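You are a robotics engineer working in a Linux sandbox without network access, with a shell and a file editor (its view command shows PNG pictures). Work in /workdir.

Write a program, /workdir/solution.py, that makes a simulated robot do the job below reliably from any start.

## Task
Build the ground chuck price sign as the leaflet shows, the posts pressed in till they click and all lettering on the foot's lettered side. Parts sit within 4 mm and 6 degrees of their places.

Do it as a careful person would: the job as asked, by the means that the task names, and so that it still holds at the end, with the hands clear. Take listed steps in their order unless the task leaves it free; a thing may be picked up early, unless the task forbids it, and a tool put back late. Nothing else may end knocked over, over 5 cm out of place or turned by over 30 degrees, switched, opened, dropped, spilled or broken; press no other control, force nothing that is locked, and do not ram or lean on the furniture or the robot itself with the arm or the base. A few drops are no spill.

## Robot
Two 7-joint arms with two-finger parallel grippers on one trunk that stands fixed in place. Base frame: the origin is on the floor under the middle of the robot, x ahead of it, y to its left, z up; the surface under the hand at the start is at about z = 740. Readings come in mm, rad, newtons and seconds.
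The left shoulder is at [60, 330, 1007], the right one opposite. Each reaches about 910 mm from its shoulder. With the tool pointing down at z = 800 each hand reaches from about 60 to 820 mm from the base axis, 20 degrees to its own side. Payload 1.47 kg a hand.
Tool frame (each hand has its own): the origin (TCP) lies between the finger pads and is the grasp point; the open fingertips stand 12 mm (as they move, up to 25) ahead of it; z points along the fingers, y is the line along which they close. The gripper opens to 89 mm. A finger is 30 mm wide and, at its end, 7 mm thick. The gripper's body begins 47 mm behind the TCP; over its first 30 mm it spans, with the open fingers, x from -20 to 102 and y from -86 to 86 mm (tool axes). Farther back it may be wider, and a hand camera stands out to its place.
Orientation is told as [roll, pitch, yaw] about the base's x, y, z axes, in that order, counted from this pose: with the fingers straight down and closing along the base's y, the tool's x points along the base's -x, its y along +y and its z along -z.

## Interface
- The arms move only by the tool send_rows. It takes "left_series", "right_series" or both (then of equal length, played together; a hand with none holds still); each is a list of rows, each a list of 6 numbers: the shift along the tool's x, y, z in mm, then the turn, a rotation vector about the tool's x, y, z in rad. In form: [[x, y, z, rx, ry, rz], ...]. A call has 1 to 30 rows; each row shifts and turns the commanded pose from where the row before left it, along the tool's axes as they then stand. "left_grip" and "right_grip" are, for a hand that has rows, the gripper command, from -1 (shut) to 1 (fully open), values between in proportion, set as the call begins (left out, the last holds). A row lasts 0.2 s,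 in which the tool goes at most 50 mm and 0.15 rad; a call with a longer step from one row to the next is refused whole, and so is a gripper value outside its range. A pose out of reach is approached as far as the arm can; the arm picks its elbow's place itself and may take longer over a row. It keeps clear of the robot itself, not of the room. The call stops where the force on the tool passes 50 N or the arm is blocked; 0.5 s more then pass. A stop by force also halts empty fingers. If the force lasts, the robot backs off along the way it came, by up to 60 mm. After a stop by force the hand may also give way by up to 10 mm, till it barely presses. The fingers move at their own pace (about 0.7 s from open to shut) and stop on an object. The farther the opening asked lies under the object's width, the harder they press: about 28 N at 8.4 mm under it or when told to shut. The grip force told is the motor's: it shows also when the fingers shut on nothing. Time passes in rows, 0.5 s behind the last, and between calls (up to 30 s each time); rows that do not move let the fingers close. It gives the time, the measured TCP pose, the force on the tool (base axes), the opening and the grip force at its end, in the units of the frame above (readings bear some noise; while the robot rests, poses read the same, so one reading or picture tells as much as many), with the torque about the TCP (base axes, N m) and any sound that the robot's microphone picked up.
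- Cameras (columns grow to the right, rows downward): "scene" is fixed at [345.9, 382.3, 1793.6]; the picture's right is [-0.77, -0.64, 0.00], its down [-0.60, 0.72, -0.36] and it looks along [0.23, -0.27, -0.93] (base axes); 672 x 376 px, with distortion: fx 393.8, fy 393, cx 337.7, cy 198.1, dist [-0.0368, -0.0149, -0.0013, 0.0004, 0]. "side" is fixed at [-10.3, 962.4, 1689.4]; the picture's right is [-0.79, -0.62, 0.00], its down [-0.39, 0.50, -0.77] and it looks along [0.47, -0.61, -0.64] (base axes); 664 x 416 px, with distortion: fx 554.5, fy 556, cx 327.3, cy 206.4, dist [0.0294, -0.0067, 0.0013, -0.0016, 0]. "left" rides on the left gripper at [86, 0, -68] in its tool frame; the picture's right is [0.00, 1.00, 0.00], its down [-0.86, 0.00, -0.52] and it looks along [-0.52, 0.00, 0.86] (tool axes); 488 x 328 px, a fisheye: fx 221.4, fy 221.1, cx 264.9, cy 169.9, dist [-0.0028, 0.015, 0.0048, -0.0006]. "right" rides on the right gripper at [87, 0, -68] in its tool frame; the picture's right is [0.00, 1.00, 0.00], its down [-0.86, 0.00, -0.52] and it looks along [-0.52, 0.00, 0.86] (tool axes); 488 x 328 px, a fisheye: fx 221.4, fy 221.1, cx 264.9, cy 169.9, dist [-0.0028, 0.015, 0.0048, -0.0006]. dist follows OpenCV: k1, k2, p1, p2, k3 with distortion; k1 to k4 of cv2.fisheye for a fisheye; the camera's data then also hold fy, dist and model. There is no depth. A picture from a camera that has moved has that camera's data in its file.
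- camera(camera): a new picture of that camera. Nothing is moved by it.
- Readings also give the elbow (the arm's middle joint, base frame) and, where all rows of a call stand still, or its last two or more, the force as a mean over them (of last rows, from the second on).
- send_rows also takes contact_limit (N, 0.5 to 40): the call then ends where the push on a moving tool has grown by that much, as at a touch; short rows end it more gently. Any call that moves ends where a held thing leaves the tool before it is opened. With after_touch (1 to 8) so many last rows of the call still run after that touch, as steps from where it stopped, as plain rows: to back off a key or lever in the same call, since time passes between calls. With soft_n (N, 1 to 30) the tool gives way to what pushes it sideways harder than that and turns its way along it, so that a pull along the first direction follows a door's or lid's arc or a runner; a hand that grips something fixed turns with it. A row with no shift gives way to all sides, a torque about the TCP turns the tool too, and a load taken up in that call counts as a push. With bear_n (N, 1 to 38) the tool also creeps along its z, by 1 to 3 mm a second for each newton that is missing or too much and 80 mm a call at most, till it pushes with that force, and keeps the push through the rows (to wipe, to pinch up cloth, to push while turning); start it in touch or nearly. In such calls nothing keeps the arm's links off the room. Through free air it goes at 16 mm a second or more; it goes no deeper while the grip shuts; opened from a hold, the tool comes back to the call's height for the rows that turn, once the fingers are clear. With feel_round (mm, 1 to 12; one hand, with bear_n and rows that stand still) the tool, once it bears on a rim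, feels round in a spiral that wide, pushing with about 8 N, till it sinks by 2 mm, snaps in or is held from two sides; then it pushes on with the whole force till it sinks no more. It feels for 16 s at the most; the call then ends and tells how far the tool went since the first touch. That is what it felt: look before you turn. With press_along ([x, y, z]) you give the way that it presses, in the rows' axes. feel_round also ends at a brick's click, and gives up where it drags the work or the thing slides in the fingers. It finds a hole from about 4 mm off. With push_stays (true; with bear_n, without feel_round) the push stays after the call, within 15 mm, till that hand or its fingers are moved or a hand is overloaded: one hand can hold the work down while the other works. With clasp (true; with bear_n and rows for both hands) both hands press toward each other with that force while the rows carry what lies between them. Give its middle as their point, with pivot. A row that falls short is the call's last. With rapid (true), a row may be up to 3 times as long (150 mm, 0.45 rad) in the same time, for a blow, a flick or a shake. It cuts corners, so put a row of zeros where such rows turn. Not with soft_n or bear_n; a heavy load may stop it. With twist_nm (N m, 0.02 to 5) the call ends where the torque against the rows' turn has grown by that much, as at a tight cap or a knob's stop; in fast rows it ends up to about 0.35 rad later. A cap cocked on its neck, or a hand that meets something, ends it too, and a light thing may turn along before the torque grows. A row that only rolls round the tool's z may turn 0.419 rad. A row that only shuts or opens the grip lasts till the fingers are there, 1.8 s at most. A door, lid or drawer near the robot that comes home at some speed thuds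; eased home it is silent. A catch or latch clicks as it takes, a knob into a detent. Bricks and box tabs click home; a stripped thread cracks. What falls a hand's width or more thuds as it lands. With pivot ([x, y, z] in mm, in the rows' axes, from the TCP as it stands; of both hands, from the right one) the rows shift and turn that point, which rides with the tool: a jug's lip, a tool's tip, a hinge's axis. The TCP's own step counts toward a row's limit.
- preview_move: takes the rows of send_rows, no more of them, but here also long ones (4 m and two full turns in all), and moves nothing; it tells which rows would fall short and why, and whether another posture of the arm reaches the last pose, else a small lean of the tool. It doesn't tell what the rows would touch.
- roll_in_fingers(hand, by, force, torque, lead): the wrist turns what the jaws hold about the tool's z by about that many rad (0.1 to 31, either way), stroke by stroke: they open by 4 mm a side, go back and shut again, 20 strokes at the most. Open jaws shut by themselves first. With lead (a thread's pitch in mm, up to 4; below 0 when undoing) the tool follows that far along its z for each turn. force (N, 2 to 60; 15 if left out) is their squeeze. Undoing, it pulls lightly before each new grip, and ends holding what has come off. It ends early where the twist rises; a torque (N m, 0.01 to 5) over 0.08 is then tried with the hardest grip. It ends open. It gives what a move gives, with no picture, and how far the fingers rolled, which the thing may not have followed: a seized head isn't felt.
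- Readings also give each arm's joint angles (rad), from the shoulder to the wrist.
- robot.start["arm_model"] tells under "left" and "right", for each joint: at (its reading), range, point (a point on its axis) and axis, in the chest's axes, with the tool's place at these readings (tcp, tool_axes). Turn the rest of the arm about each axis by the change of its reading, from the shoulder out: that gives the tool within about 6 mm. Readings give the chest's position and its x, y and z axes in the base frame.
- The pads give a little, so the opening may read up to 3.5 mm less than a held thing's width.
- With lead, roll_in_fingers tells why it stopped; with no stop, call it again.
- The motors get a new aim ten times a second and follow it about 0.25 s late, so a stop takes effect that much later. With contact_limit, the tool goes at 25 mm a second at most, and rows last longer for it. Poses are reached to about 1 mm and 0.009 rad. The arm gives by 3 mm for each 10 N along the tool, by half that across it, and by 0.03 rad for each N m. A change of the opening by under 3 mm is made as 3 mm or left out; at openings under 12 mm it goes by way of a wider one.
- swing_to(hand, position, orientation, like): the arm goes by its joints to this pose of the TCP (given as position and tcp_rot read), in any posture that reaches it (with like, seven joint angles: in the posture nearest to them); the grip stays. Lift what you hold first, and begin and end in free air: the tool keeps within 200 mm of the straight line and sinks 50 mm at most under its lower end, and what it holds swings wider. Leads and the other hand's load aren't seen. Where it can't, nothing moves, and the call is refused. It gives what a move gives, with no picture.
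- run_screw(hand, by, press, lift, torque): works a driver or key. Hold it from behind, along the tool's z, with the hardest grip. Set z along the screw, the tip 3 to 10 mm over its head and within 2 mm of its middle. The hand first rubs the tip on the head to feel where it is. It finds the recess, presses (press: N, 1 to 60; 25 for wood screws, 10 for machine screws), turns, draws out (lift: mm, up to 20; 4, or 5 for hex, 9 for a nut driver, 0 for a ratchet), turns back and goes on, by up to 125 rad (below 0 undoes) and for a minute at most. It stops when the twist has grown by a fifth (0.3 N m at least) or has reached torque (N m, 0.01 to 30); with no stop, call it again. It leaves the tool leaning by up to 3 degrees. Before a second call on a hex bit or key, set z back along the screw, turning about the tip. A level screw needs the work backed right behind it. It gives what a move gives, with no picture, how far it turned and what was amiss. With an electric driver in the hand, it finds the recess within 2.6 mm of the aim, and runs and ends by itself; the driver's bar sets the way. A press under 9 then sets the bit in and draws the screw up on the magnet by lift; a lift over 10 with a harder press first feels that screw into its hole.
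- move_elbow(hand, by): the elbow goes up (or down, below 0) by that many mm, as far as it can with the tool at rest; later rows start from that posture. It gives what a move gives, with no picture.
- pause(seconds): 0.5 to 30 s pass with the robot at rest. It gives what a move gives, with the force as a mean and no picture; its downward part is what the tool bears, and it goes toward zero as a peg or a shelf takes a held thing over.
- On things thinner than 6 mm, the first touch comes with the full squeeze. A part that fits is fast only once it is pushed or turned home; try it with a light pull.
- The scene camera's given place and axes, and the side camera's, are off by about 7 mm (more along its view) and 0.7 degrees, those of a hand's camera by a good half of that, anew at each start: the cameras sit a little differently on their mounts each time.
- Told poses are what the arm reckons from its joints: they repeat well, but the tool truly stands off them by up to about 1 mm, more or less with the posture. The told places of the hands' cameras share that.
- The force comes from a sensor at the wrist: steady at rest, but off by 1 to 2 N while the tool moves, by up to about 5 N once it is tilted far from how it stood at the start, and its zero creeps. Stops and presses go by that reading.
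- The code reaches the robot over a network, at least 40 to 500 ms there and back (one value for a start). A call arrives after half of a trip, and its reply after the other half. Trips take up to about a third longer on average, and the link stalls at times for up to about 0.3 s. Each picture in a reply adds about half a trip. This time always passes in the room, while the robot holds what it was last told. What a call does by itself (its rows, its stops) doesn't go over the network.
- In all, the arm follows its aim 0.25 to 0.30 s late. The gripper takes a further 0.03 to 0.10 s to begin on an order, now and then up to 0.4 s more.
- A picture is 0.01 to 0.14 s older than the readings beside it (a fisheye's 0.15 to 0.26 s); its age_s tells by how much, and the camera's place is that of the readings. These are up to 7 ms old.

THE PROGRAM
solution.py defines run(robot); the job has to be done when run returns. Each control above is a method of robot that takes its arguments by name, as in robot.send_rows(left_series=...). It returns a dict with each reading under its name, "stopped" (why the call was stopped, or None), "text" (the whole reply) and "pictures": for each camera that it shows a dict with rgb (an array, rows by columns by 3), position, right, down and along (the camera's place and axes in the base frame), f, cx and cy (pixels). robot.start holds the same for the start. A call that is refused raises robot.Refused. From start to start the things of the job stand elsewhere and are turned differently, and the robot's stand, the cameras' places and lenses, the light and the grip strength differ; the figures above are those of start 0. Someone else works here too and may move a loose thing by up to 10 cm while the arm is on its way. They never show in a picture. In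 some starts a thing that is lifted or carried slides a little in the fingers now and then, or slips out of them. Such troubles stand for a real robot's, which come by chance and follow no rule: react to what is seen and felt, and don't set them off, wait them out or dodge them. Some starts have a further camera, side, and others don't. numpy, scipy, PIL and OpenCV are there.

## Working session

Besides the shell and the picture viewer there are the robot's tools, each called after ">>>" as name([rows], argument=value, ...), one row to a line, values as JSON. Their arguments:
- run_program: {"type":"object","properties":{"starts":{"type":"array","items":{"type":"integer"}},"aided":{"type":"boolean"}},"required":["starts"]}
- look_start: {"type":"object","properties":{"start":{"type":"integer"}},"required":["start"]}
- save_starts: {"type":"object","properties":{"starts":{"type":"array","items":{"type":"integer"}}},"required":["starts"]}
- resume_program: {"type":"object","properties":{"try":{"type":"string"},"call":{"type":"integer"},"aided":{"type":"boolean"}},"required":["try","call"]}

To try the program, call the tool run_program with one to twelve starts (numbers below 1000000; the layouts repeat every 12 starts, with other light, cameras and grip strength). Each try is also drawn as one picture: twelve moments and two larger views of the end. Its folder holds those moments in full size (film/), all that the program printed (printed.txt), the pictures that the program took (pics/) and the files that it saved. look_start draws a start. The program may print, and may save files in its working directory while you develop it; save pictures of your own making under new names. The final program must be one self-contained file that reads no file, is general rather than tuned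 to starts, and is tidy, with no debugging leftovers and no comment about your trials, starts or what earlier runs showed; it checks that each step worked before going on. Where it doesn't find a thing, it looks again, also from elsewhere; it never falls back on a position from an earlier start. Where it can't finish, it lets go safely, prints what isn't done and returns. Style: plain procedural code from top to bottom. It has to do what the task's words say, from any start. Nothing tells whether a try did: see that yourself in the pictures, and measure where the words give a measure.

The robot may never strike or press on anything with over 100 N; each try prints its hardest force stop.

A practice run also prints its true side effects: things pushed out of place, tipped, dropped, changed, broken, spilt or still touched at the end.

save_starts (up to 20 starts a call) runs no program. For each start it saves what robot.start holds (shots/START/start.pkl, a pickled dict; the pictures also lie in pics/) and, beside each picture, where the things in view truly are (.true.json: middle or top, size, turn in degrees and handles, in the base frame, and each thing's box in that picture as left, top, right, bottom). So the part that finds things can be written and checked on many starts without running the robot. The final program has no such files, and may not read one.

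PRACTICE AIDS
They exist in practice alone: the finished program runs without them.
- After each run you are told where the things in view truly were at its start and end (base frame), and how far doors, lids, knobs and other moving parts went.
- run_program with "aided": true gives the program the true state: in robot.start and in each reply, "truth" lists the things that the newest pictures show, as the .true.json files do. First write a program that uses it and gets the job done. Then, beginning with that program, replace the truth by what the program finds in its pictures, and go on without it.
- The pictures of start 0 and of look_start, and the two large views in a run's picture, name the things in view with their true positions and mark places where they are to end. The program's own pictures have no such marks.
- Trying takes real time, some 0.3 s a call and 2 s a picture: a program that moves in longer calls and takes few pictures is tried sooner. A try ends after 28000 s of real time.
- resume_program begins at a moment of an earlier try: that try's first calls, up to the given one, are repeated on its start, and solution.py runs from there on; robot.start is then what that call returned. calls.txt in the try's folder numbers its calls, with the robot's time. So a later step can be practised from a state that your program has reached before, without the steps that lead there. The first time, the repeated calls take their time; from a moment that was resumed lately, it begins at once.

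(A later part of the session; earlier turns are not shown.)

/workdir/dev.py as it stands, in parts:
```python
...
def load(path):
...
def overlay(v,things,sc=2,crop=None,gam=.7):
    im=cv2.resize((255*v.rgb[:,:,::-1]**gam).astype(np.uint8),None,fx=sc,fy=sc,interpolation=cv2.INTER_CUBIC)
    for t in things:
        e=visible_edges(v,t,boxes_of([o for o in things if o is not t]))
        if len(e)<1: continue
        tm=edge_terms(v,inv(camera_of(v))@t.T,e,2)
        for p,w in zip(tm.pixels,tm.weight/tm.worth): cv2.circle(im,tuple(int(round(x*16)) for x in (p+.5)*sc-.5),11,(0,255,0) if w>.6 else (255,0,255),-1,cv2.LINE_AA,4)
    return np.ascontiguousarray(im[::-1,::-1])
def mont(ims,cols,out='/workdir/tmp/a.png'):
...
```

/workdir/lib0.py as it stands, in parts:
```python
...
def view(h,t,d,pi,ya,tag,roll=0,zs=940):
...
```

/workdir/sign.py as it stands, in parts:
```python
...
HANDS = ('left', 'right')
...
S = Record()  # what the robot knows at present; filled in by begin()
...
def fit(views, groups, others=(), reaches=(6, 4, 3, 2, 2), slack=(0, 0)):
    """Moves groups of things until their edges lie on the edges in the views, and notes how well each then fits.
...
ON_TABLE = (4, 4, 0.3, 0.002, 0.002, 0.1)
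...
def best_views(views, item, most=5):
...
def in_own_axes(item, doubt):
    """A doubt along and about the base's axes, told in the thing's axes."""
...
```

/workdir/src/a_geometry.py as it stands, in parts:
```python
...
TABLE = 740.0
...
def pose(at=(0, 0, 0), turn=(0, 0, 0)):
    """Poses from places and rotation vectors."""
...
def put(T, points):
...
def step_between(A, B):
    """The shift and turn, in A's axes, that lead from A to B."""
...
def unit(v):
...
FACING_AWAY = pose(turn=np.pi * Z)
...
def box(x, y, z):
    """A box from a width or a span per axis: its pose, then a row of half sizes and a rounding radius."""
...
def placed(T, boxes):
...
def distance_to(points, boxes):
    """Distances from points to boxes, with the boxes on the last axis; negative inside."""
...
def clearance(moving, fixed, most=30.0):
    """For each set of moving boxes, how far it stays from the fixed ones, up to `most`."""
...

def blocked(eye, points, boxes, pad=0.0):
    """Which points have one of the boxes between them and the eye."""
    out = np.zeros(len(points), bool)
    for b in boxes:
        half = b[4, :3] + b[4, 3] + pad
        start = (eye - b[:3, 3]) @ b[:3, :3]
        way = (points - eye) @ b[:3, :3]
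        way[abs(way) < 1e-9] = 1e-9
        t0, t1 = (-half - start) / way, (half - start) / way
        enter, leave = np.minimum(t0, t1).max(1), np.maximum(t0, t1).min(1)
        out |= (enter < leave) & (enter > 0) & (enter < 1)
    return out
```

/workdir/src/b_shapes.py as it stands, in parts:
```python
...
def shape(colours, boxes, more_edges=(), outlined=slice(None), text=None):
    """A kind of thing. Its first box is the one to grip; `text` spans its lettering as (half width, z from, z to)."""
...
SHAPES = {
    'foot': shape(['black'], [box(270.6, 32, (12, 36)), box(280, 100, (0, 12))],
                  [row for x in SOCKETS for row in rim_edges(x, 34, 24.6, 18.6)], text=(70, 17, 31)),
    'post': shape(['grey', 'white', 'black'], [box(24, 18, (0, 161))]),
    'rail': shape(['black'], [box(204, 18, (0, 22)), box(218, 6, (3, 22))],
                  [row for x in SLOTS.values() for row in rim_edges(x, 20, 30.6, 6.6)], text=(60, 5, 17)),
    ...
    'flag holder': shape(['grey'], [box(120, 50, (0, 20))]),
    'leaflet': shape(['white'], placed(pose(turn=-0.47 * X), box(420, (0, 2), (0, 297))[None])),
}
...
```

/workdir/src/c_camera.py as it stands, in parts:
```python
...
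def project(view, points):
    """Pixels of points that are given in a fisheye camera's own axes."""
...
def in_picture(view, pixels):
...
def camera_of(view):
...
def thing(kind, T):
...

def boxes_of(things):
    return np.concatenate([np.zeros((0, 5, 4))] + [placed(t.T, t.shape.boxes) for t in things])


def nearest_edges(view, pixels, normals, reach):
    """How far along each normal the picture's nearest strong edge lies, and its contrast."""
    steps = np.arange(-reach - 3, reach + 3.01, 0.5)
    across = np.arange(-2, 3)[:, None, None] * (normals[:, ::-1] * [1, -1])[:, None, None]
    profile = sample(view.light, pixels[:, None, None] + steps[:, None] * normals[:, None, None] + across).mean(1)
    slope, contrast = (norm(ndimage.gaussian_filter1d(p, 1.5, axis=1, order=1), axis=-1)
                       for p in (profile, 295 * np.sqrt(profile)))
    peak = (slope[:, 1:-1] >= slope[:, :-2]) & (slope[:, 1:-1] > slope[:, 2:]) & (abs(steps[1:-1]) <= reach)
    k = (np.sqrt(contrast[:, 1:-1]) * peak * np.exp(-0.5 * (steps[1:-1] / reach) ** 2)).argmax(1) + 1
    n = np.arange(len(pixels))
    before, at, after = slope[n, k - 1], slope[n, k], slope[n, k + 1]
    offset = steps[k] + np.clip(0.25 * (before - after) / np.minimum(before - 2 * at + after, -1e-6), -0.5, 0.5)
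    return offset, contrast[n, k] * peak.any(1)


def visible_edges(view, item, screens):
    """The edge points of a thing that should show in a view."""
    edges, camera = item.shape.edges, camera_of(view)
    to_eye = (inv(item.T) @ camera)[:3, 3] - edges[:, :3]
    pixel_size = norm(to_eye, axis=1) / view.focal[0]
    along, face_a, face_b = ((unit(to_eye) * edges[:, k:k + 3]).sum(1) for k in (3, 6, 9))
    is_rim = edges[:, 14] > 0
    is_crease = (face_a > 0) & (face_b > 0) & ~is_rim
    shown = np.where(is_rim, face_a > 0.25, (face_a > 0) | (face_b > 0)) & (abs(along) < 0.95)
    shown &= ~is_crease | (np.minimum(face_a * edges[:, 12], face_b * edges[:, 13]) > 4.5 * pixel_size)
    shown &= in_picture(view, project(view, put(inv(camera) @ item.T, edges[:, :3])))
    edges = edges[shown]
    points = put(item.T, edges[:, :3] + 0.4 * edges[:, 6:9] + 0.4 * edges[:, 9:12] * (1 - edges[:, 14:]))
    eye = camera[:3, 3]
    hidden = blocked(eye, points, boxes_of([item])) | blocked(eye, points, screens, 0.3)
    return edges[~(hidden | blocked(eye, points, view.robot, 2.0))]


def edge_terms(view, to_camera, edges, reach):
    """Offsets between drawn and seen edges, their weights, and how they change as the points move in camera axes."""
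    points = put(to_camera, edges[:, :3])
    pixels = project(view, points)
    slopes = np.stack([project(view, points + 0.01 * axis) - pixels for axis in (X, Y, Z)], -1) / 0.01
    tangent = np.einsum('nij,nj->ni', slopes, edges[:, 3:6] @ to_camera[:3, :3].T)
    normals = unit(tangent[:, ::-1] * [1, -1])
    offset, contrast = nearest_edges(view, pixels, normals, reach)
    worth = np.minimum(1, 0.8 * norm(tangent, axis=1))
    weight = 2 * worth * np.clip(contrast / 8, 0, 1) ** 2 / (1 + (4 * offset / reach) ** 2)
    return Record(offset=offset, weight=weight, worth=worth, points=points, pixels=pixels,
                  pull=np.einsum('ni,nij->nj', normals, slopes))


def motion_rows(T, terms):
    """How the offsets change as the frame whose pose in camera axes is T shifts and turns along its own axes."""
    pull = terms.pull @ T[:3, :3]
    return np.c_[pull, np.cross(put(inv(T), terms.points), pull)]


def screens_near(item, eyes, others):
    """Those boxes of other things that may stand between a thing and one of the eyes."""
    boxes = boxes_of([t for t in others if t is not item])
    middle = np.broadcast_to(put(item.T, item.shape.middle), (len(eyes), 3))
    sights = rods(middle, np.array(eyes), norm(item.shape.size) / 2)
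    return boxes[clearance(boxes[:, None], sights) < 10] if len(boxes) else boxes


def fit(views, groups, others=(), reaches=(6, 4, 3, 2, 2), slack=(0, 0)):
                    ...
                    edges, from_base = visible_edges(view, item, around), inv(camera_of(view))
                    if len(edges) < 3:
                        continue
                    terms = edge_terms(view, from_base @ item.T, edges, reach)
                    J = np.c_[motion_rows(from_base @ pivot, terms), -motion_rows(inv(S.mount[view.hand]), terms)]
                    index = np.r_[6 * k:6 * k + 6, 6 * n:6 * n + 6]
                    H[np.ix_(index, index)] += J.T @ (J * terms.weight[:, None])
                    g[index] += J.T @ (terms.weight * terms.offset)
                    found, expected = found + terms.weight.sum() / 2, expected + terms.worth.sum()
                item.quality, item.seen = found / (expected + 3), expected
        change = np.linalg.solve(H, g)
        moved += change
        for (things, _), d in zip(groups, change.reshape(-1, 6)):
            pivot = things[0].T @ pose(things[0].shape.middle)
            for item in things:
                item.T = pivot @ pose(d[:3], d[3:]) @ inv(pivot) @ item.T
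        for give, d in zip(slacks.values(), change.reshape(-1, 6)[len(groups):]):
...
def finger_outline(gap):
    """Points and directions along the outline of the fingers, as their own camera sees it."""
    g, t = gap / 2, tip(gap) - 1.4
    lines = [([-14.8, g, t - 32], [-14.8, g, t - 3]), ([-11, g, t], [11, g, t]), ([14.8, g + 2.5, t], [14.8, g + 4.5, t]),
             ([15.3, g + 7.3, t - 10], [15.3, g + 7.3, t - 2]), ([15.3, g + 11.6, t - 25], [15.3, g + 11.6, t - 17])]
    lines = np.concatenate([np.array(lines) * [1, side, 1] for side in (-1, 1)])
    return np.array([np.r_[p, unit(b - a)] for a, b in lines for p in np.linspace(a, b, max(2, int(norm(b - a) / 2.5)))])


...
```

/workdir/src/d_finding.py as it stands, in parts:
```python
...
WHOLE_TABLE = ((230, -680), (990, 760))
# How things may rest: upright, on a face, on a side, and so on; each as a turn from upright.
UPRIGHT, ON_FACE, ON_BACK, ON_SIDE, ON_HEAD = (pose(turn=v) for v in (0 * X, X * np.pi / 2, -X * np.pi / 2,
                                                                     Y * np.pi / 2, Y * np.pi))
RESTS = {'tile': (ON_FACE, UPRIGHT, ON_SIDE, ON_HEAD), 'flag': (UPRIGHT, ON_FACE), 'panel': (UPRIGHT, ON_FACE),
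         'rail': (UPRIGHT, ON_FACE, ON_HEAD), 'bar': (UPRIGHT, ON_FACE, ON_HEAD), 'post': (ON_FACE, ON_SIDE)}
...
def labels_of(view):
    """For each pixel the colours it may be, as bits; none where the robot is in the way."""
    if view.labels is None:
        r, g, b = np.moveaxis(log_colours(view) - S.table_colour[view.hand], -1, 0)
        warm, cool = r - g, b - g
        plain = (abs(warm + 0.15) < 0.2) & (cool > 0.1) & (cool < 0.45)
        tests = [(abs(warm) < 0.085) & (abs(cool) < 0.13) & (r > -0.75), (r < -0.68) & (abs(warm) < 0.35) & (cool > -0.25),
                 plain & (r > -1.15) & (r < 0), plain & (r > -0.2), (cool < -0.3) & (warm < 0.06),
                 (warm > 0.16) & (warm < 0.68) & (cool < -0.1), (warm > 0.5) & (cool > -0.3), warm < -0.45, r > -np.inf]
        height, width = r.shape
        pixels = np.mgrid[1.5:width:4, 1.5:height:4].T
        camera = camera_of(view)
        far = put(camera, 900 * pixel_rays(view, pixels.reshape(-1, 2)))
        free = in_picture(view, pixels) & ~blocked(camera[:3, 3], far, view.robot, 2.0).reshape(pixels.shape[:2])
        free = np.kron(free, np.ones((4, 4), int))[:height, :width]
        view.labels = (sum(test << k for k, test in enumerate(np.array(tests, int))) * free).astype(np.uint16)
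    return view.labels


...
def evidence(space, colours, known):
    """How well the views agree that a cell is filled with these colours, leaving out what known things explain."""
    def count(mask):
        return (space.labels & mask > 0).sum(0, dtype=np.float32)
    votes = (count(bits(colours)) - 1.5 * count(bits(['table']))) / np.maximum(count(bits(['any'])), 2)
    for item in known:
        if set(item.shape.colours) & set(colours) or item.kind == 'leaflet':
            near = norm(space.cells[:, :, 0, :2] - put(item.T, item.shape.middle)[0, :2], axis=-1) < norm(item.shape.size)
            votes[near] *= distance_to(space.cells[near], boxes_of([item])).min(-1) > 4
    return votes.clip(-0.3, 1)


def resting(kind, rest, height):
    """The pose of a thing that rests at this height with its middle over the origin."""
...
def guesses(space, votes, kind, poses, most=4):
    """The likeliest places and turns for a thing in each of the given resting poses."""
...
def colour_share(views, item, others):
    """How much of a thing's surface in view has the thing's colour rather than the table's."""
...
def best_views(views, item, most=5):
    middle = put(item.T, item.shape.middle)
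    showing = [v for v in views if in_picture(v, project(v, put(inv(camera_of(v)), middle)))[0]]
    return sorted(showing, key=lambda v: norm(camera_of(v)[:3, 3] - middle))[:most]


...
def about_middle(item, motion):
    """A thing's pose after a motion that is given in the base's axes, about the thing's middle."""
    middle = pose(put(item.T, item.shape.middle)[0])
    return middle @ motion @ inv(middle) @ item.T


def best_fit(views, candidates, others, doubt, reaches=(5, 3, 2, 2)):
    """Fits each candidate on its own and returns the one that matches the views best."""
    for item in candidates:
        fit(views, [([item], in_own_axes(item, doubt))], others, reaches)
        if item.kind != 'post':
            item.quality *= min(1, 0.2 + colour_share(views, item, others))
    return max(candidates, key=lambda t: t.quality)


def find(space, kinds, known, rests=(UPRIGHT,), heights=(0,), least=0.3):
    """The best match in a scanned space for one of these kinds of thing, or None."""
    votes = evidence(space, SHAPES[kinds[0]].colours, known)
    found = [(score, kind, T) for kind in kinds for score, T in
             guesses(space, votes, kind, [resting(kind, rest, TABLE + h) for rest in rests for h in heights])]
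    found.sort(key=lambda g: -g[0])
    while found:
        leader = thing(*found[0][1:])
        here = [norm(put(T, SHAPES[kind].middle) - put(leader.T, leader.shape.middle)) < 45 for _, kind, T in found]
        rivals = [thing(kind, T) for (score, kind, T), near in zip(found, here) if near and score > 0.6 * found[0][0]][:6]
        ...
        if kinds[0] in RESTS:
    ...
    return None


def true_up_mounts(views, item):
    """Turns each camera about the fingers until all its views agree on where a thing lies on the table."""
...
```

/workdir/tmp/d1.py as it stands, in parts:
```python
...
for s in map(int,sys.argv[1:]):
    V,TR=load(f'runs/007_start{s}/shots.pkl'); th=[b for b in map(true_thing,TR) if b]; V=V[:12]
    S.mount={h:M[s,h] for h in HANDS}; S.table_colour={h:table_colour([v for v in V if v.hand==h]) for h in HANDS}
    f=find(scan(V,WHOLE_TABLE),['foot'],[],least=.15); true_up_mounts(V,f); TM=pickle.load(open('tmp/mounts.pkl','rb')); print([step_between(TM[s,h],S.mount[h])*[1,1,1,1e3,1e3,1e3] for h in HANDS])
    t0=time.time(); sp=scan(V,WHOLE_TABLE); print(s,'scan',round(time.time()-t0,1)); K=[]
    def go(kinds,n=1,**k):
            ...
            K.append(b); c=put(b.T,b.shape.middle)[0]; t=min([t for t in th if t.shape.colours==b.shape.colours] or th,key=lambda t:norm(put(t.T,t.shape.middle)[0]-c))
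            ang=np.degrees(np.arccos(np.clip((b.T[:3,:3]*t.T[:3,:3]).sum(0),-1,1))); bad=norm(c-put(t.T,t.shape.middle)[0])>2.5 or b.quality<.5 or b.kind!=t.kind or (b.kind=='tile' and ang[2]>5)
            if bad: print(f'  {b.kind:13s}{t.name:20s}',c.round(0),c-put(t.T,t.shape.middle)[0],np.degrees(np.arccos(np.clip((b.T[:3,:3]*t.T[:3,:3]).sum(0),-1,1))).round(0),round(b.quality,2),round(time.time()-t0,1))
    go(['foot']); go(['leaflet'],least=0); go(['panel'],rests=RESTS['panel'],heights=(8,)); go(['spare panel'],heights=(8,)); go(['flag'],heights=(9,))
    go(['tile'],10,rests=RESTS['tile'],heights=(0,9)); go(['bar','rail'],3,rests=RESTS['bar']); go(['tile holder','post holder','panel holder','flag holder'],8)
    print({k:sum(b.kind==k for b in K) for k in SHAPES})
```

```bash
cd /workdir && cat > tmp/d3.py <<'E'
from dev import *
M=pickle.load(open('tmp/mounts.pkl','rb')); ims=[]
R={}
for s in range(12,24):
    V,TR=load(f'runs/007_start{s}/shots.pkl'); th=[b for b in map(true_thing,[t for t in TR if t['name']!='leaflet']) if b]; V=V[:12]
    S.mount={h:M[s,h] for h in HANDS}
    for t in th:
        vs=best_views(V,t); fit(vs,[([t],in_own_axes(t,ON_TABLE))],th,(3,2,2),slack=(.3,.001))
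        for v in vs:
            e=visible_edges(v,t,boxes_of([o for o in th if o is not t])); v.slack.T=v.slack.T
            if len(e)<3: continue
            C=inv(camera_of(v))@t.T; tm=edge_terms(v,C,e,3); out=np.sign(((e[:,6:9]+e[:,9:12])@C[:3,:3].T*tm.pull).sum(1))
            eye=inv(C)[:3,3]-e[:,:3]; crease=((eye*e[:,6:9]).sum(1)>0)&((eye*e[:,9:12]).sum(1)>0)
            con=tm.weight*(1+(4*tm.offset/3)**2)/2/tm.worth
            R.setdefault(t.kind,[]).append(np.c_[tm.offset*out,con,crease,e[:,14]])
        for v in vs: v.slack.T=np.eye(4)
    if s in(12,13): ims+=[overlay(V[9 if s==12 else 8],th,3)[150:850,250:1250]]
for k,A in R.items():
    A=np.vstack(A); sil=(A[:,2]==0)&(A[:,3]==0); cr=(A[:,2]==1)&(A[:,3]==0)
    print(f'{k:13s} sil',sil.sum(),np.percentile(A[sil,0],[10,25,50,75,90]),A[sil,1].mean().round(2),'crease',cr.sum(),np.percentile(abs(A[cr,0]),[50,75]) if cr.any() else'',A[cr,1].mean().round(2))
mont(ims,1)
E
./py tmp/d3.py
```

```text
rail          sil 4147 [-0.4  -0.15  0.02  0.2   0.5 ] 0.99 crease 932 [0.68 1.51] 0.83
tile          sil 22551 [-1.72 -0.74 -0.31 -0.09  0.1 ] 0.94 crease 1464 [0.31 0.68] 0.96
panel         sil 2512 [-0.24 -0.09  0.01  0.14  0.29] 1.0 crease 82 [0.24 0.88] 0.99
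bar           sil 4927 [-0.57 -0.42 -0.27 -0.1   0.13] 0.96 crease 1271 [0.49 0.72] 0.82
flag          sil 2304 [-1.06 -0.55 -0.14  0.08  0.34] 1.0 crease 0  nan
post          sil 5620 [-2.02 -0.75 -0.15  0.19  1.09] 0.76 crease 1092 [1.8  2.58] 0.93
spare panel   sil 2704 [-0.56 -0.11 -0.    0.11  0.28] 1.0 crease 50 [0.12 0.25] 1.0
panel holder  sil 8491 [-0.77 -0.4  -0.19  0.01  0.22] 0.9 crease 625 [0.26 0.42] 0.97
foot          sil 8416 [-0.79 -0.39 -0.1   0.07  0.25] 0.92 crease 581 [0.7  2.08] 0.96
tile holder   sil 9140 [-0.76 -0.32 -0.15 -0.01  0.16] 0.93 crease 1159 [0.1 0.2] 0.98
flag holder   sil 4269 [-0.62 -0.35 -0.15  0.04  0.28] 0.92 crease 1335 [0.25 0.4 ] 0.96
post holder   sil 1086 [-0.49 -0.35 -0.19 -0.04  0.12] 0.92 crease 363 [0.16 0.29] 0.97/workdir/tmp/d3.py:20: RuntimeWarning: Mean of empty slice.
  print(f'{k:13s} sil',sil.sum(),np.percentile(A[sil,0],[10,25,50,75,90]),A[sil,1].mean().round(2),'crease',cr.sum(),np.percentile(abs(A[cr,0]),[50,75]) if cr.any() else'',A[cr,1].mean().round(2))
numpy/_core/_methods.py:144: RuntimeWarning: invalid value encountered in scalar divide
  ret = ret.dtype.type(ret / rcount)
```

View /workdir/tmp/a.png

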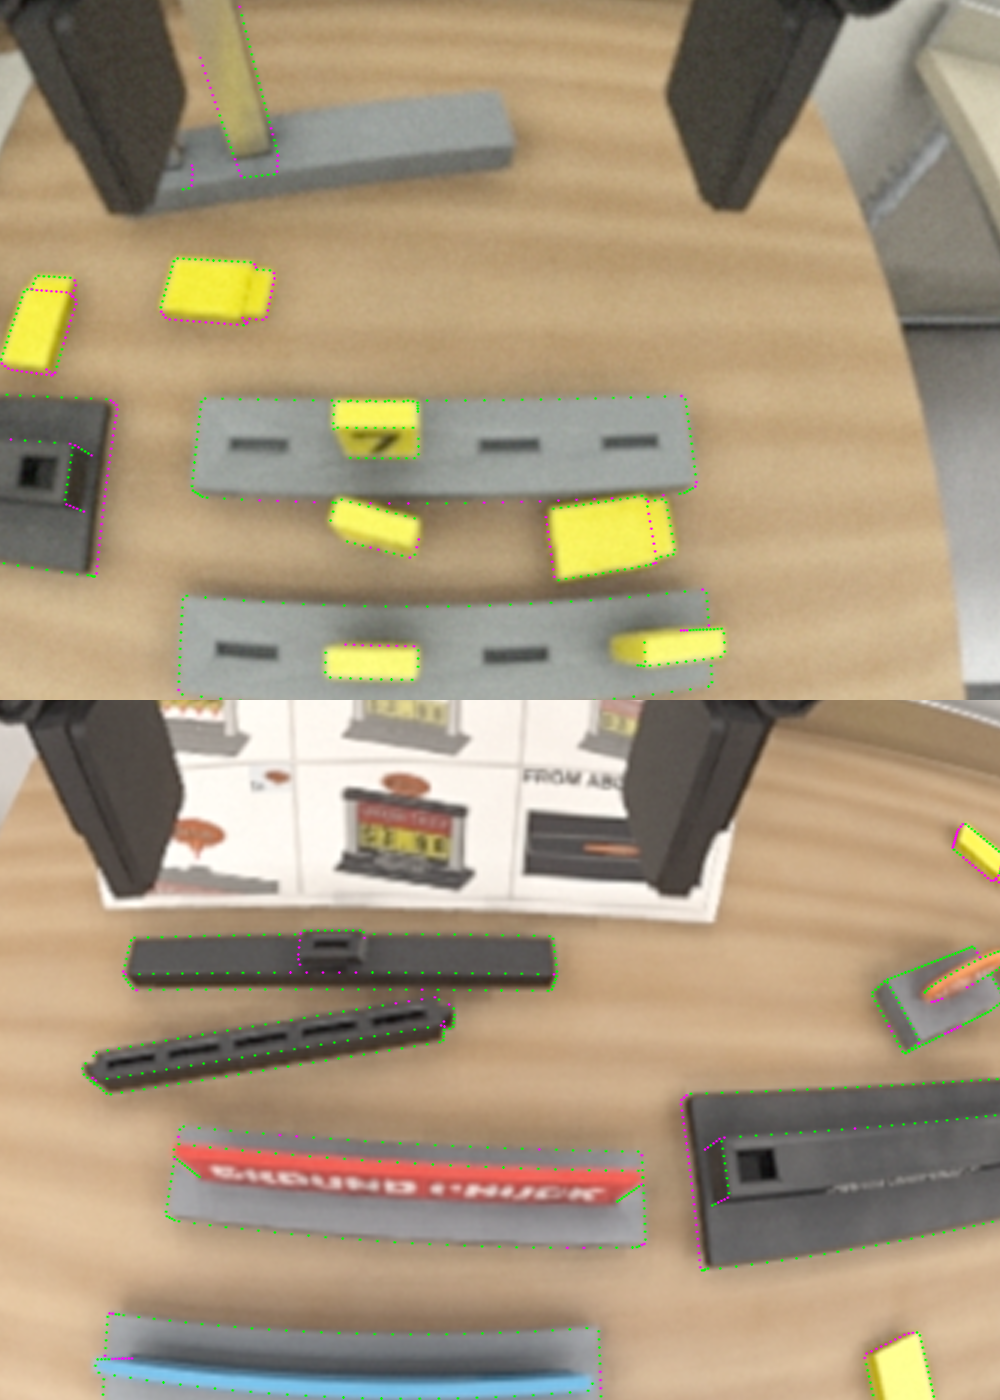

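```bash
cd /workdir && python - <<'E'
p='/workdir/src/c_camera.py'; s=open(p).read()
a=s.index('def visible_edges'); b=s.index('def motion_rows')
s=s[:a]+'''def visible_edges(view, item, screens):
    """The edge points of a thing that should show in a view: place, direction, and the span of a face beside
    the edge that is too narrow in the picture for its two edges to be told apart."""
    camera, edges = camera_of(view), item.shape.edges
    edges = edges[in_picture(view, project(view, put(inv(camera) @ item.T, edges[:, :3])))]
    points, along, face_a, face_b, (width_a, width_b, is_rim) = *np.split(edges[:, :12], 4, 1), edges[:, 12:].T
    to_eye = (inv(item.T) @ camera)[:3, 3] - points
    lengthwise, front_a, front_b = ((unit(to_eye) * v).sum(1) for v in (along, face_a, face_b))
    least = 4.5 * norm(to_eye, axis=1) / view.focal[0]
    narrow_a, narrow_b = ((f > 0) & (f * w < least) for f, w in ((front_a, width_a), (front_b, width_b)))
    outline = (front_a > 0) != (front_b > 0)
    crease = (front_a > 0) & (front_b > 0) & ~narrow_a & ~narrow_b
    shown = np.where(is_rim, front_a > 0.5, outline | crease) & (abs(lengthwise) < 0.95)
    span = -(narrow_a * width_a)[:, None] * face_b - (narrow_b * width_b)[:, None] * face_a
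    probes = put(item.T, points + np.where(is_rim[:, None], 2.4 * face_a, 0.4 * (face_a + face_b)))[shown]
    eye = camera[:3, 3]
    hidden = blocked(eye, probes, boxes_of([item])) | blocked(eye, probes, screens, 0.3)
    hidden |= blocked(eye, probes, view.robot, 2.0)
    return np.c_[points, along, span * (1 - is_rim[:, None])][shown][~hidden]


def edge_terms(view, to_camera, edges, reach):
    """Offsets between drawn and seen edges, their weights, and how they change as the points move in camera axes."""
    points, R = put(to_camera, edges[:, :3]), to_camera[:3, :3]
    pixels = project(view, points)
    slopes = np.stack([project(view, points + 0.01 * axis) - pixels for axis in (X, Y, Z)], -1) / 0.01
    tangent = np.einsum('nij,nj->ni', slopes, edges[:, 3:6] @ R.T)
    normals = unit(tangent[:, ::-1] * [1, -1])
    pull = np.einsum('ni,nij->nj', normals, slopes)
    span = (pull @ R * edges[:, 6:9]).sum(1)
    offset, contrast = nearest_edges(view, pixels, normals, reach + 1)
    offset -= np.clip(offset, np.minimum(span, 0), np.maximum(span, 0))
    worth = np.minimum(1, 0.8 * norm(tangent, axis=1))
    strength = worth * np.clip(contrast / 8, 0, 1) ** 2
    return Record(offset=offset, points=points, pixels=pixels, pull=pull, worth=worth, match=strength * np.exp(-offset ** 2),
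                  weight=2 * strength / (1 + (4 * offset / reach) ** 2) / (1 + span ** 2 / 2))


'''+s[b:]
s=s.replace("found + terms.weight.sum() / 2,","found + terms.match.sum(),")
s=s.replace("np.r_[p, unit(b - a)] for a, b in lines for p in np.linspace(a, b, max(2, int(norm(b - a) / 2.5)))])","np.r_[p, unit(b - a), 0, 0, 0] for a, b in lines\n                     for p in np.linspace(a, b, max(2, int(norm(b - a) / 2.5)))])")
s=s.replace("""    steps = np.arange(-reach - 3, reach + 3.01, 0.5)""","""    steps = np.arange(-reach - 3, reach + 3.01, 0.5)""")
s=s.replace("""    out = np.zeros(len(points), bool)""","""    out = np.zeros(len(points), bool)""")
open(p,'w').write(s)
p='/workdir/src/a_geometry.py'; s=open(p).read()
a=s.index('def blocked')
s=s[:a]+'''def blocked(eye, points, boxes, pad=0.0):
    """Which points have one of the boxes between them and the eye."""
    half = (boxes[:, 4, :3] + boxes[:, 4, 3:] + pad)[..., None]
    to_box = boxes[:, :3, :3].swapaxes(1, 2)
    start = to_box @ (eye - boxes[:, :3, 3])[..., None]
    way = to_box @ (points - eye).T + 1e-9
    t0, t1 = (-half - start) / way, (half - start) / way
    enter, leave = np.minimum(t0, t1).max(1), np.maximum(t0, t1).min(1)
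    return ((enter < leave) & (enter > 0) & (enter < 1)).any(0)
'''
open(p,'w').write(s)
p='/workdir/src/b_shapes.py'; s=open(p).read()
s=s.replace("""    'leaflet': shape(['white'], placed(pose(turn=-0.47 * X), box(420, (0, 2), (0, 297))[None])),""","""    'leaflet': shape(['white'], [box(420, 193, (0, 4)),
                                 *placed(pose(-96 * Y, -0.47 * X), box(420, (0, 2), (0, 297))[None])], outlined=slice(1)),""")
open(p,'w').write(s)
p='/workdir/src/d_finding.py'; s=open(p).read()
s=s.replace("(cool > 0.1) & (cool < 0.45)","(cool > 0.15) & (cool < 0.45)").replace("(abs(cool) < 0.13)","(abs(cool) < 0.15)").replace("plain & (r > -1.15) & (r < 0), plain & (r > -0.2)","plain & (r > -1.15) & (r < 0.1), plain & (r > -0.15)")
s=s.replace("""        if set(item.shape.colours) & set(colours) or item.kind == 'leaflet':
            near = norm(space.cells[:, :, 0, :2] - put(item.T, item.shape.middle)[0, :2], axis=-1) < norm(item.shape.size)
            votes[near] *= distance_to(space.cells[near], boxes_of([item])).min(-1) > 4
""","""        near = norm(space.cells[:, :, 0] - middle_of(item), axis=-1) < 0.6 * norm(item.shape.size)
        room = 4 if set(item.shape.colours) & set(colours) else 0
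        votes[near] *= distance_to(space.cells[near], boxes_of([item])).min(-1) > room
""")
a=s.index('RESTS = {'); b=s.index('ON_TABLE')
s=s[:a]+'''RESTS = {'tile': ((ON_FACE, 0), (UPRIGHT, 0), (UPRIGHT, 9), (ON_SIDE, 0), (ON_HEAD, 0)),
         'flag': ((UPRIGHT, 9), (UPRIGHT, 0), (ON_FACE, 0)), 'panel': ((UPRIGHT, 8), (UPRIGHT, 0), (ON_FACE, 0)),
         'rail': ((UPRIGHT, 0), (ON_FACE, 0), (ON_HEAD, 0)), 'bar': ((UPRIGHT, 0), (ON_FACE, 0)),
         'post': ((ON_FACE, 0), (ON_SIDE, 0)), 'spare panel': ((UPRIGHT, 8),)}
'''+s[b:]
s=s.replace("# How things may rest: upright, on a face, on a side, and so on; each as a turn from upright.","# How things may rest: a turn from upright, and a height over the table for those that stand in a holder.")
a=s.index('def find('); b=s.index('def true_up_mounts')
s=s[:a]+'''def has_room(item, known):
    """Whether a thing keeps out of the known things; only a holder may have something in it."""
    solid = [k for k in known if ('holder' in k.kind) == ('holder' in item.kind) or 'foot' in (k.kind, item.kind)]
    return clearance(boxes_of([item]), boxes_of(solid)) > -2.5


def find(space, kinds, known, least=0.45):
    """The best match in a scanned space for one of these kinds of thing, or None."""
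    votes = evidence(space, SHAPES[kinds[0]].colours, known)
    found = [(score, thing(kind, T)) for kind in kinds for score, T in guesses(
        space, votes, kind, [resting(kind, rest, TABLE + height) for rest, height in RESTS.get(kind, [(UPRIGHT, 0)])])]
    found.sort(key=lambda g: -g[0])
    while found:
        top, leader = found[0]
        here = [norm(middle_of(t) - middle_of(leader)) < 45 for _, t in found]
        rivals = [t for (score, t), near in zip(found, here) if near and score > 0.6 * top][:5]
        rivals += [thing(t.kind, about_middle(t, FACING_AWAY)) for t in rivals if abs(t.T[2, 2]) < 0.5]
        found = [g for g, near in zip(found, here) if not near]
        best = best_fit(best_views(space.views, leader), rivals, known, ON_TABLE)
        best.score = top
        if best.quality > least and has_room(best, known):
            return best
    return None


'''+s[b:]
s=s.replace("put(item.T, item.shape.middle)[0]","middle_of(item)").replace("middle = put(item.T, item.shape.middle)\n","middle = middle_of(item)\n")
open(p,'w').write(s)
p='/workdir/src/c_camera.py'; s=open(p).read()
s=s.replace("def boxes_of(things):","def middle_of(item):\n    return put(item.T, item.shape.middle)[0]\n\n\ndef boxes_of(things):").replace("np.broadcast_to(put(item.T, item.shape.middle),","np.broadcast_to(middle_of(item),")
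open(p,'w').write(s)
p='/workdir/dev.py'; s=open(p).read()
s=s.replace("tm.weight/tm.worth): cv2","tm.match/tm.worth): cv2").replace("if w>.6","if w>.4")
open(p,'w').write(s)
p='/workdir/tmp/d1.py'; s=open(p).read()
a=s.index("    go(['foot']);"); b=s.index("    print({k")
s=s[:a]+'''    go(['foot']); go(['leaflet'],least=0); go(['panel']); go(['spare panel']); go(['flag'])
    for b in K[2:5]:
        h=thing(b.kind.split()[-1]+' holder',b.T@pose([0,0,740-b.T[2,3]])); best_fit(best_views(V,h),[h],K,ON_TABLE); K.append(h)
    go(['tile'],10); go(['bar','rail'],3); go(['tile holder','post holder'],8)
'''+"    print('   ',' '.join(f'{b.kind[:2]+b.kind[-1]}{b.quality:.2f}/{getattr(b,\"score\",0):.2f}' for b in K))\n"
s=s.replace("b.quality<.5","b.quality<.55").replace("if bad:","if bad and b.kind!='post holder':").replace("print([step_between(TM[s,h],S.mount[h])*[1,1,1,1e3,1e3,1e3] for h in HANDS])","").replace("; print(s,'scan',round(time.time()-t0,1))","; print(s)")
open(p,'w').write(s)
E
(./py tmp/d1.py 12 13 14 15 16 17 > tmp/o1.txt 2>&1 & sleep 1; ./py tmp/d1.py 18 19 20 21 22 23 > tmp/o2.txt 2>&1; wait); cat tmp/o1.txt tmp/o2.txt
```

```text
12
  leaflet      cross bar            [895. 330. 873.] [ 161.74 -102.92  117.88] [177. 177.   0.] 0.57 2.1
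  panel        ground chuck panel   [597. 386. 774.] [ 2.58 -0.97  0.18] [180. 180.   0.] 0.52 0.3
  flag         offer flag           [726. 140. 776.] [ 1.05 -2.02 -1.05] [180. 180.   0.] 0.61 0.4
    fot0.76/0.81 let0.57/0.68 pal0.52/0.56 spl0.59/0.63 flg0.61/0.61 par0.75/0.00 par0.87/0.00 flr0.70/0.00 tie0.80/1.13 tie0.73/1.01 tie0.76/0.98 tie0.68/0.91 tie0.78/0.83 tie0.68/0.79 tie0.81/0.78 tie0.82/0.73 bar0.65/0.89 ral0.81/0.74 tir0.61/0.85 tir0.77/0.83 por0.71/0.76
13
  leaflet      cross bar            [888. 300. 873.] [142.44 -44.56 117.86] [178. 178.   0.] 0.63 2.4
  panel        ground chuck panel   [609. 300. 774.] [ 3.26 -1.45  0.06] [179. 179.   0.] 0.53 0.3
  tile         figure three tile    [ 681. -311.  746.] [ 0.41 -0.41 -0.13] [177.   0. 177.] 0.55 0.5
    fot0.82/0.84 let0.63/0.82 pal0.53/0.66 spl0.85/0.66 flg0.58/0.66 par0.68/0.00 par0.80/0.00 flr0.72/0.00 tie0.81/1.12 tie0.76/0.96 tie0.74/1.02 tie0.55/0.94 tie0.76/0.80 tie0.73/0.71 tie0.75/0.67 bar0.67/0.87 ral0.75/0.74 tir0.84/0.93 tir0.89/0.85 por0.69/0.69
14
  leaflet      cross bar            [918. 360. 873.] [182.94 -98.7  117.85] [174. 174.   0.] 0.61 1.8
  panel        ground chuck panel   [602. 466. 774.] [ 2.8  -0.37  0.11] [180. 180.   0.] 0.49 0.3
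  flag         offer flag           [744.  99. 776.] [ 2.45 -1.64 -1.  ] [179. 179.   0.] 0.61 0.2
    fot0.79/0.96 let0.61/0.63 pal0.49/0.64 spl0.64/0.63 flg0.61/0.63 par0.74/0.00 par0.84/0.00 flr0.75/0.00 tie0.78/1.13 tie0.79/0.96 tie0.68/0.94 tie0.57/0.85 tie0.82/0.76 tie0.81/0.74 tie0.84/0.69 bar0.75/0.85 ral0.68/0.75 tir0.80/0.96 por0.74/0.85 tir0.83/0.82
15
  leaflet      cross bar            [911. 355. 873.] [157.31  -6.77 117.85] [179. 179.   0.] 0.59 2.1
  panel        ground chuck panel   [610. 332. 774.] [ 3.22 -0.53  0.13] [179. 179.   0.] 0.46 0.3
  flag         offer flag           [724.   9. 767.] [ 5.61 -2.94 -9.95] [178. 178.   0.] 0.59 0.4
    fot0.85/0.96 let0.59/0.60 pal0.46/0.65 spl0.85/0.65 flg0.59/0.63 par0.69/0.00 par0.85/0.00 flr0.77/0.00 tie0.81/1.14 tie0.84/1.11 tie0.80/1.08 tie0.78/0.93 tie0.81/0.81 tie0.80/0.79 tie0.82/0.74 tie0.69/0.71 ral0.79/0.89 bar0.75/0.86 tir0.84/0.94 tir0.84/0.86 por0.80/0.75
16
  leaflet      cross bar            [890. 242. 873.] [159.64 -70.75 117.9 ] [180. 180.   0.] 0.48 1.9
  panel        ground chuck panel   [586. 282. 774.] [2.53 0.1  0.18] [179. 179.   0.] 0.52 0.4
    fot0.79/0.84 let0.48/0.85 pal0.52/0.65 spl0.81/0.60 flg0.59/0.65 par0.68/0.00 par0.69/0.00 flr0.63/0.00 tie0.79/1.13 tie0.76/1.09 tie0.76/0.98 tie0.82/0.78 tie0.80/0.77 tie0.82/0.75 tie0.85/0.73 bar0.72/0.85 ral0.67/0.81 tir0.79/0.74 por0.80/0.83 tir0.74/0.79
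17
  leaflet      cross bar            [906. 371. 873.] [165.73 -55.2  117.88] [170. 170.   0.] 0.57 1.6
  panel        ground chuck panel   [599. 446. 774.] [ 2.72 -0.36  0.15] [180. 180.   0.] 0.51 0.3
    fot0.77/0.87 let0.57/0.64 pal0.51/0.57 spl0.56/0.63 flg0.60/0.71 par0.78/0.00 par0.85/0.00 flr0.79/0.00 tie0.78/1.11 tie0.82/1.11 tie0.79/1.06 tie0.71/0.94 tie0.76/0.93 tie0.74/0.82 tie0.79/0.78 tie0.84/0.75 bar0.74/0.92 ral0.69/0.77 tir0.81/0.76 por0.79/0.78 tir0.85/0.65
18
  leaflet      cross bar            [898. 540. 873.] [159.04  96.1  117.88] [180. 180.   0.] 0.68 1.9
  flag         offer flag           [727. 191. 767.] [ 4.34 -0.85 -9.94] [178. 178.   0.] 0.55 0.3
    fot0.83/0.85 let0.68/0.65 pal0.64/0.69 spl0.77/0.63 flg0.55/0.64 par0.78/0.00 par0.83/0.00 flr0.72/0.00 tie0.78/1.13 tie0.73/1.12 tie0.81/1.08 tie0.71/1.01 tie0.71/0.97 tie0.81/0.84 tie0.79/0.77 tie0.81/0.76 ral0.74/0.94 bar0.68/0.86 tir0.77/0.94 tir0.77/0.93 por0.73/0.82
19
  leaflet      leaflet              [878. 169. 873.] [-0.86  0.21 -0.11] [180. 180.   0.] 0.5 2.0
  panel        ground chuck panel   [610. 356. 774.] [ 2.45 -0.18  0.14] [179. 179.   0.] 0.52 0.4
  flag         offer flag           [730.  58. 767.] [ 7.98 -0.59 -9.94] [176. 176.   0.] 0.52 0.3
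    fot0.78/0.94 let0.50/0.81 pal0.52/0.58 spl0.74/0.66 flg0.52/0.60 par0.71/0.00 par0.82/0.00 flr0.41/0.00 tie0.81/1.16 tie0.79/1.12 tie0.78/1.04 tie0.77/1.01 tie0.66/0.95 tie0.79/0.81 tie0.75/0.78 tie0.86/0.74 bar0.71/0.91 ral0.68/0.86 tir0.78/0.96 tir0.81/0.95 por0.71/0.72
20
  leaflet      cross bar            [921. 343. 873.] [156.1  -37.63 117.86] [7. 7. 0.] 0.57 1.8
  panel        ground chuck panel   [594. 389. 774.] [ 1.77 -0.69  0.12] [179. 179.   0.] 0.52 0.2
  tile         figure eight tile    [ 467. -321.  746.] [ 0.08 -1.61 -7.89] [ 5. 18. 19.] 0.51 0.5
    fot0.84/0.93 let0.57/0.54 pal0.52/0.67 spl0.75/0.65 flg0.60/0.65 par0.71/0.00 par0.84/0.00 flr0.78/0.00 tie0.84/1.11 tie0.83/1.06 tie0.51/0.95 tie0.80/0.95 tie0.84/0.82 tie0.60/0.78 tie0.79/0.76 tie0.80/0.73 ral0.71/0.92 bar0.71/0.80 tir0.86/0.88 tir0.81/0.88 por0.77/0.80
21
  leaflet      cross bar            [920. 335. 873.] [173.43 -82.37 117.86] [174. 174.   0.] 0.63 1.7
  flag         offer flag           [734.  90. 776.] [ 2.17 -1.48 -1.01] [178. 178.   0.] 0.57 0.3
  tile         figure three tile    [ 905. -189.  746.] [-4.23 -0.18  0.02] [12.  0. 12.] 0.59 0.4
    fot0.82/0.93 let0.63/0.54 spl0.68/0.63 flg0.57/0.67 par0.82/0.00 flr0.70/0.00 tie0.84/1.12 tie0.78/1.11 tie0.80/1.11 tie0.70/0.95 tie0.59/0.85 tie0.81/0.80 tie0.79/0.79 tie0.84/0.73 bar0.76/0.83 ral0.63/0.72 tir0.80/1.00 por0.79/0.87 tir0.86/0.61
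22
  leaflet      cross bar            [916. 336. 873.] [161.38 -39.31 117.87] [3. 3. 0.] 0.68 2.2
  panel        ground chuck panel   [614. 300. 774.] [ 3.28 -0.55  0.13] [179. 179.   0.] 0.52 0.4
  flag         offer flag           [763.  34. 776.] [ 2.72 -2.77 -1.  ] [178. 178.   0.] 0.57 0.2
  tile         figure six tile      [ 530. -427.  781.] [ 1.76 -0.59  0.91] [167. 167.   0.] 0.54 0.4
    fot0.79/0.97 let0.68/0.55 pal0.52/0.66 spl0.79/0.66 flg0.57/0.66 par0.69/0.00 par0.74/0.00 flr0.73/0.00 tie0.81/1.16 tie0.80/1.08 tie0.68/1.01 tie0.83/0.96 tie0.64/0.81 tie0.54/0.81 tie0.84/0.75 tie0.83/0.74 ral0.69/0.95 bar0.75/0.82 tir0.86/0.88 tir0.86/1.01 por0.73/0.79
23
  leaflet      cross bar            [910. 456. 873.] [156.     1.51 117.88] [180. 180.   0.] 0.58 2.1
  flag         offer flag           [729. 168. 776.] [ 2.4  -1.05 -1.02] [180. 180.   0.] 0.55 0.4
    fot0.79/0.94 let0.58/0.59 pal0.65/0.58 spl0.67/0.68 flg0.55/0.68 par0.80/0.00 par0.77/0.00 flr0.77/0.00 tie0.72/1.11 tie0.75/1.10 tie0.80/1.10 tie0.88/0.96 tie0.75/0.95 tie0.86/0.80 tie0.81/0.79 tie0.83/0.69 ral0.80/0.92 bar0.70/0.84 tir0.80/0.90 por0.75/0.76 tir0.82/0.66
```

```bash
cd /workdir && python - <<'E'
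p='/workdir/src/d_finding.py'; s=open(p).read()
s=s.replace("""    for item in candidates:
        fit(views, [([item], in_own_axes(item, doubt))], others, reaches)
        if item.kind != 'post':
            item.quality *= min(1, 0.2 + colour_share(views, item, others))
""","""    for item in candidates:
        around = list(others) + ([holder_under(item, 'tile holder')] if stands_raised(item) else [])
        fit(views, [([item], in_own_axes(item, doubt))], around, reaches)
        if item.kind != 'post':
            item.quality *= min(1, 0.3 + colour_share(views, item, around))
""")
s=s.replace("def best_fit(","""def stands_raised(item):
    return item.T[2, 2] > 0.99 and TABLE + 6 < item.T[2, 3] < TABLE + 11


def holder_under(item, kind):
    return thing(kind, pose([*item.T[:2, 3], TABLE], np.arctan2(item.T[1, 0], item.T[0, 0]) * Z))


def best_fit(""")
s=s.replace("def true_up_mounts",'''def posts_in(holder, views, known):
    """The posts that stand in a holder, the likeliest first."""
    posts = [thing('post', holder.T @ pose([x, 0, 8])) for x in range(-112, 113, 4)]
    for post in posts:
        fit(best_views(views, post, 4), [([post], (1.5, 0.1, 0.1, 1e-3, 1e-3, 1e-3))], known, (2, 2))
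    posts.sort(key=lambda t: -t.quality)
    return [t for k, t in enumerate(posts) if all(norm(middle_of(t) - middle_of(o)) > 30 for o in posts[:k])]


def true_up_mounts''')
open(p,'w').write(s)
p='/workdir/tmp/d1.py'; s=open(p).read()
a=s.index("    print('   ',")
s=s[:a]+'''    print('   ',' '.join(f'{b.kind[:2]+b.kind[-1]}{b.quality:.2f}' for b in K[2:8]))
    for h in [k for k in K if k.kind=='post holder']:
        P=posts_in(h,V,K); print('   posts',[(round(p.quality,2),round(min(norm(middle_of(p)-middle_of(t)) for t in th if t.kind=='post'),1)) for p in P])
'''
s=s.replace("if bad and b.kind!='post holder'","if bad and b.kind not in('post holder','leaflet')")
open(p,'w').write(s)
E
(./py tmp/d1.py 12 13 14 15 16 17 > tmp/o1.txt 2>&1 & sleep 1; ./py tmp/d1.py 18 19 20 21 22 23 > tmp/o2.txt 2>&1; wait); cat tmp/o1.txt tmp/o2.txt | sed 's/np.float64//g'
```

```text
12
  panel        ground chuck panel   [598. 386. 774.] [ 4.48 -1.01 -0.01] [179. 179.   0.] 0.53 0.4
    pal0.53 spl0.82 flg0.70 par0.73 par0.87 flr0.74
   posts [((0.55), (1.3)), ((0.37), (1.0)), ((0.02), (148.1))]
13
  panel        ground chuck panel   [609. 300. 774.] [ 2.71 -1.36  0.04] [179. 179.   0.] 0.68 0.3
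  tile         figure three tile    [ 681. -311.  746.] [ 0.41 -0.41 -0.13] [177.   0. 177.] 0.55 0.5
    pal0.68 spl0.88 flg0.64 par0.76 par0.84 flr0.81
   posts [((0.5), (0.6)), ((0.38), (0.5)), ((0.11), (127.6))]
14
  flag         offer flag           [744.  99. 776.] [ 2.36 -1.9  -1.01] [179. 179.   0.] 0.71 0.3
    pal0.71 spl0.89 flg0.71 par0.75 par0.84 flr0.78
   posts [((0.51), (0.9)), ((0.39), (0.7)), ((0.05), (139.8))]
15
  flag         offer flag           [724.   9. 767.] [ 5.61 -2.94 -9.95] [178. 178.   0.] 0.66 0.4
    pal0.77 spl0.90 flg0.66 par0.78 par0.86 flr0.81
   posts [((0.48), (0.9)), ((0.45), (1.2)), ((0.06), (149.0)), ((0.06), (108.6))]
16
    pal0.80 spl0.88 flg0.69 par0.71 par0.78 flr0.71
   posts [((0.52), (0.4)), ((0.41), (0.7)), ((0.07), (107.9)), ((0.06), (143.4))]
17
    pal0.71 spl0.79 flg0.67 par0.78 par0.85 flr0.85
   posts [((0.62), (0.8)), ((0.51), (0.7))]
18
  flag         offer flag           [727. 191. 767.] [ 4.34 -0.85 -9.94] [178. 178.   0.] 0.61 0.3
    pal0.87 spl0.86 flg0.61 par0.81 par0.89 flr0.76
   posts [((0.58), (2.0)), ((0.43), (1.8)), ((0.05), (127.5))]
19
  flag         offer flag           [730.  58. 767.] [ 7.98 -0.59 -9.94] [176. 176.   0.] 0.58 0.4
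    pal0.78 spl0.89 flg0.58 par0.73 par0.82 flr0.42
   posts [((0.51), (28.0)), ((0.08), (139.2))]
20
  tile         figure eight tile    [ 467. -321.  746.] [ 0.08 -1.61 -7.89] [ 5. 18. 19.] 0.52 0.4
    pal0.58 spl0.90 flg0.71 par0.75 par0.87 flr0.84
   posts [((0.5), (0.6)), ((0.41), (0.2)), ((0.05), (128.1))]
21
  panel        ground chuck panel   [618. 328. 774.] [ 3.59 -1.64 -0.01] [177. 177.   0.] 0.53 0.3
  flag         offer flag           [734.  90. 776.] [ 2.1  -1.31 -1.  ] [178. 178.   0.] 0.66 0.3
  tile         figure three tile    [ 905. -189.  746.] [-4.23 -0.18  0.02] [12.  0. 12.] 0.59 0.4
    pal0.53 spl0.86 flg0.66 par0.74 par0.90 flr0.78
   posts [((0.51), (1.7)), ((0.4), (0.8)), ((0.07), (147.4))]
22
  flag         offer flag           [763.  34. 776.] [ 2.6  -2.61 -0.99] [178. 178.   0.] 0.66 0.3
  tile         figure six tile      [ 530. -427.  781.] [ 1.63 -0.55  0.91] [167. 167.   0.] 0.55 0.7
    pal0.81 spl0.86 flg0.66 par0.73 par0.80 flr0.79
   posts [((0.49), (0.9)), ((0.46), (1.1)), ((0.07), (148.2))]
23
  flag         offer flag           [729. 168. 776.] [ 2.3  -1.09 -1.02] [180. 180.   0.] 0.65 0.3
    pal0.89 spl0.86 flg0.65 par0.81 par0.83 flr0.79
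   posts [((0.55), (0.8)), ((0.35), (0.6)), ((0.08), (99.5))]
```

```bash
cd /workdir && cat > tmp/d4.py <<'E'
from dev import *
M=pickle.load(open('tmp/mounts.pkl','rb')); ims=[]
for s,k in((15,'flag'),(12,'panel')):
    V,TR=load(f'runs/007_start{s}/shots.pkl'); th=[b for b in map(true_thing,[t for t in TR if t['name']!='leaflet']) if b]; V=V[:12]
    S.mount={h:M[s,h] for h in HANDS}
    t=[t for t in th if t.kind==k][0]
    for v in best_views(V,t,4):
        im=overlay(v,[t]+[o for o in th if 'holder' in o.kind],4); c=(np.array([488,328])-project(v,put(inv(camera_of(v)),middle_of(t)))[0])*4
        ims.append(cv2.getRectSubPix(im,(370,260),tuple(c)))
mont(ims,4)
E
./py tmp/d4.py
```

```text
(no output)
```

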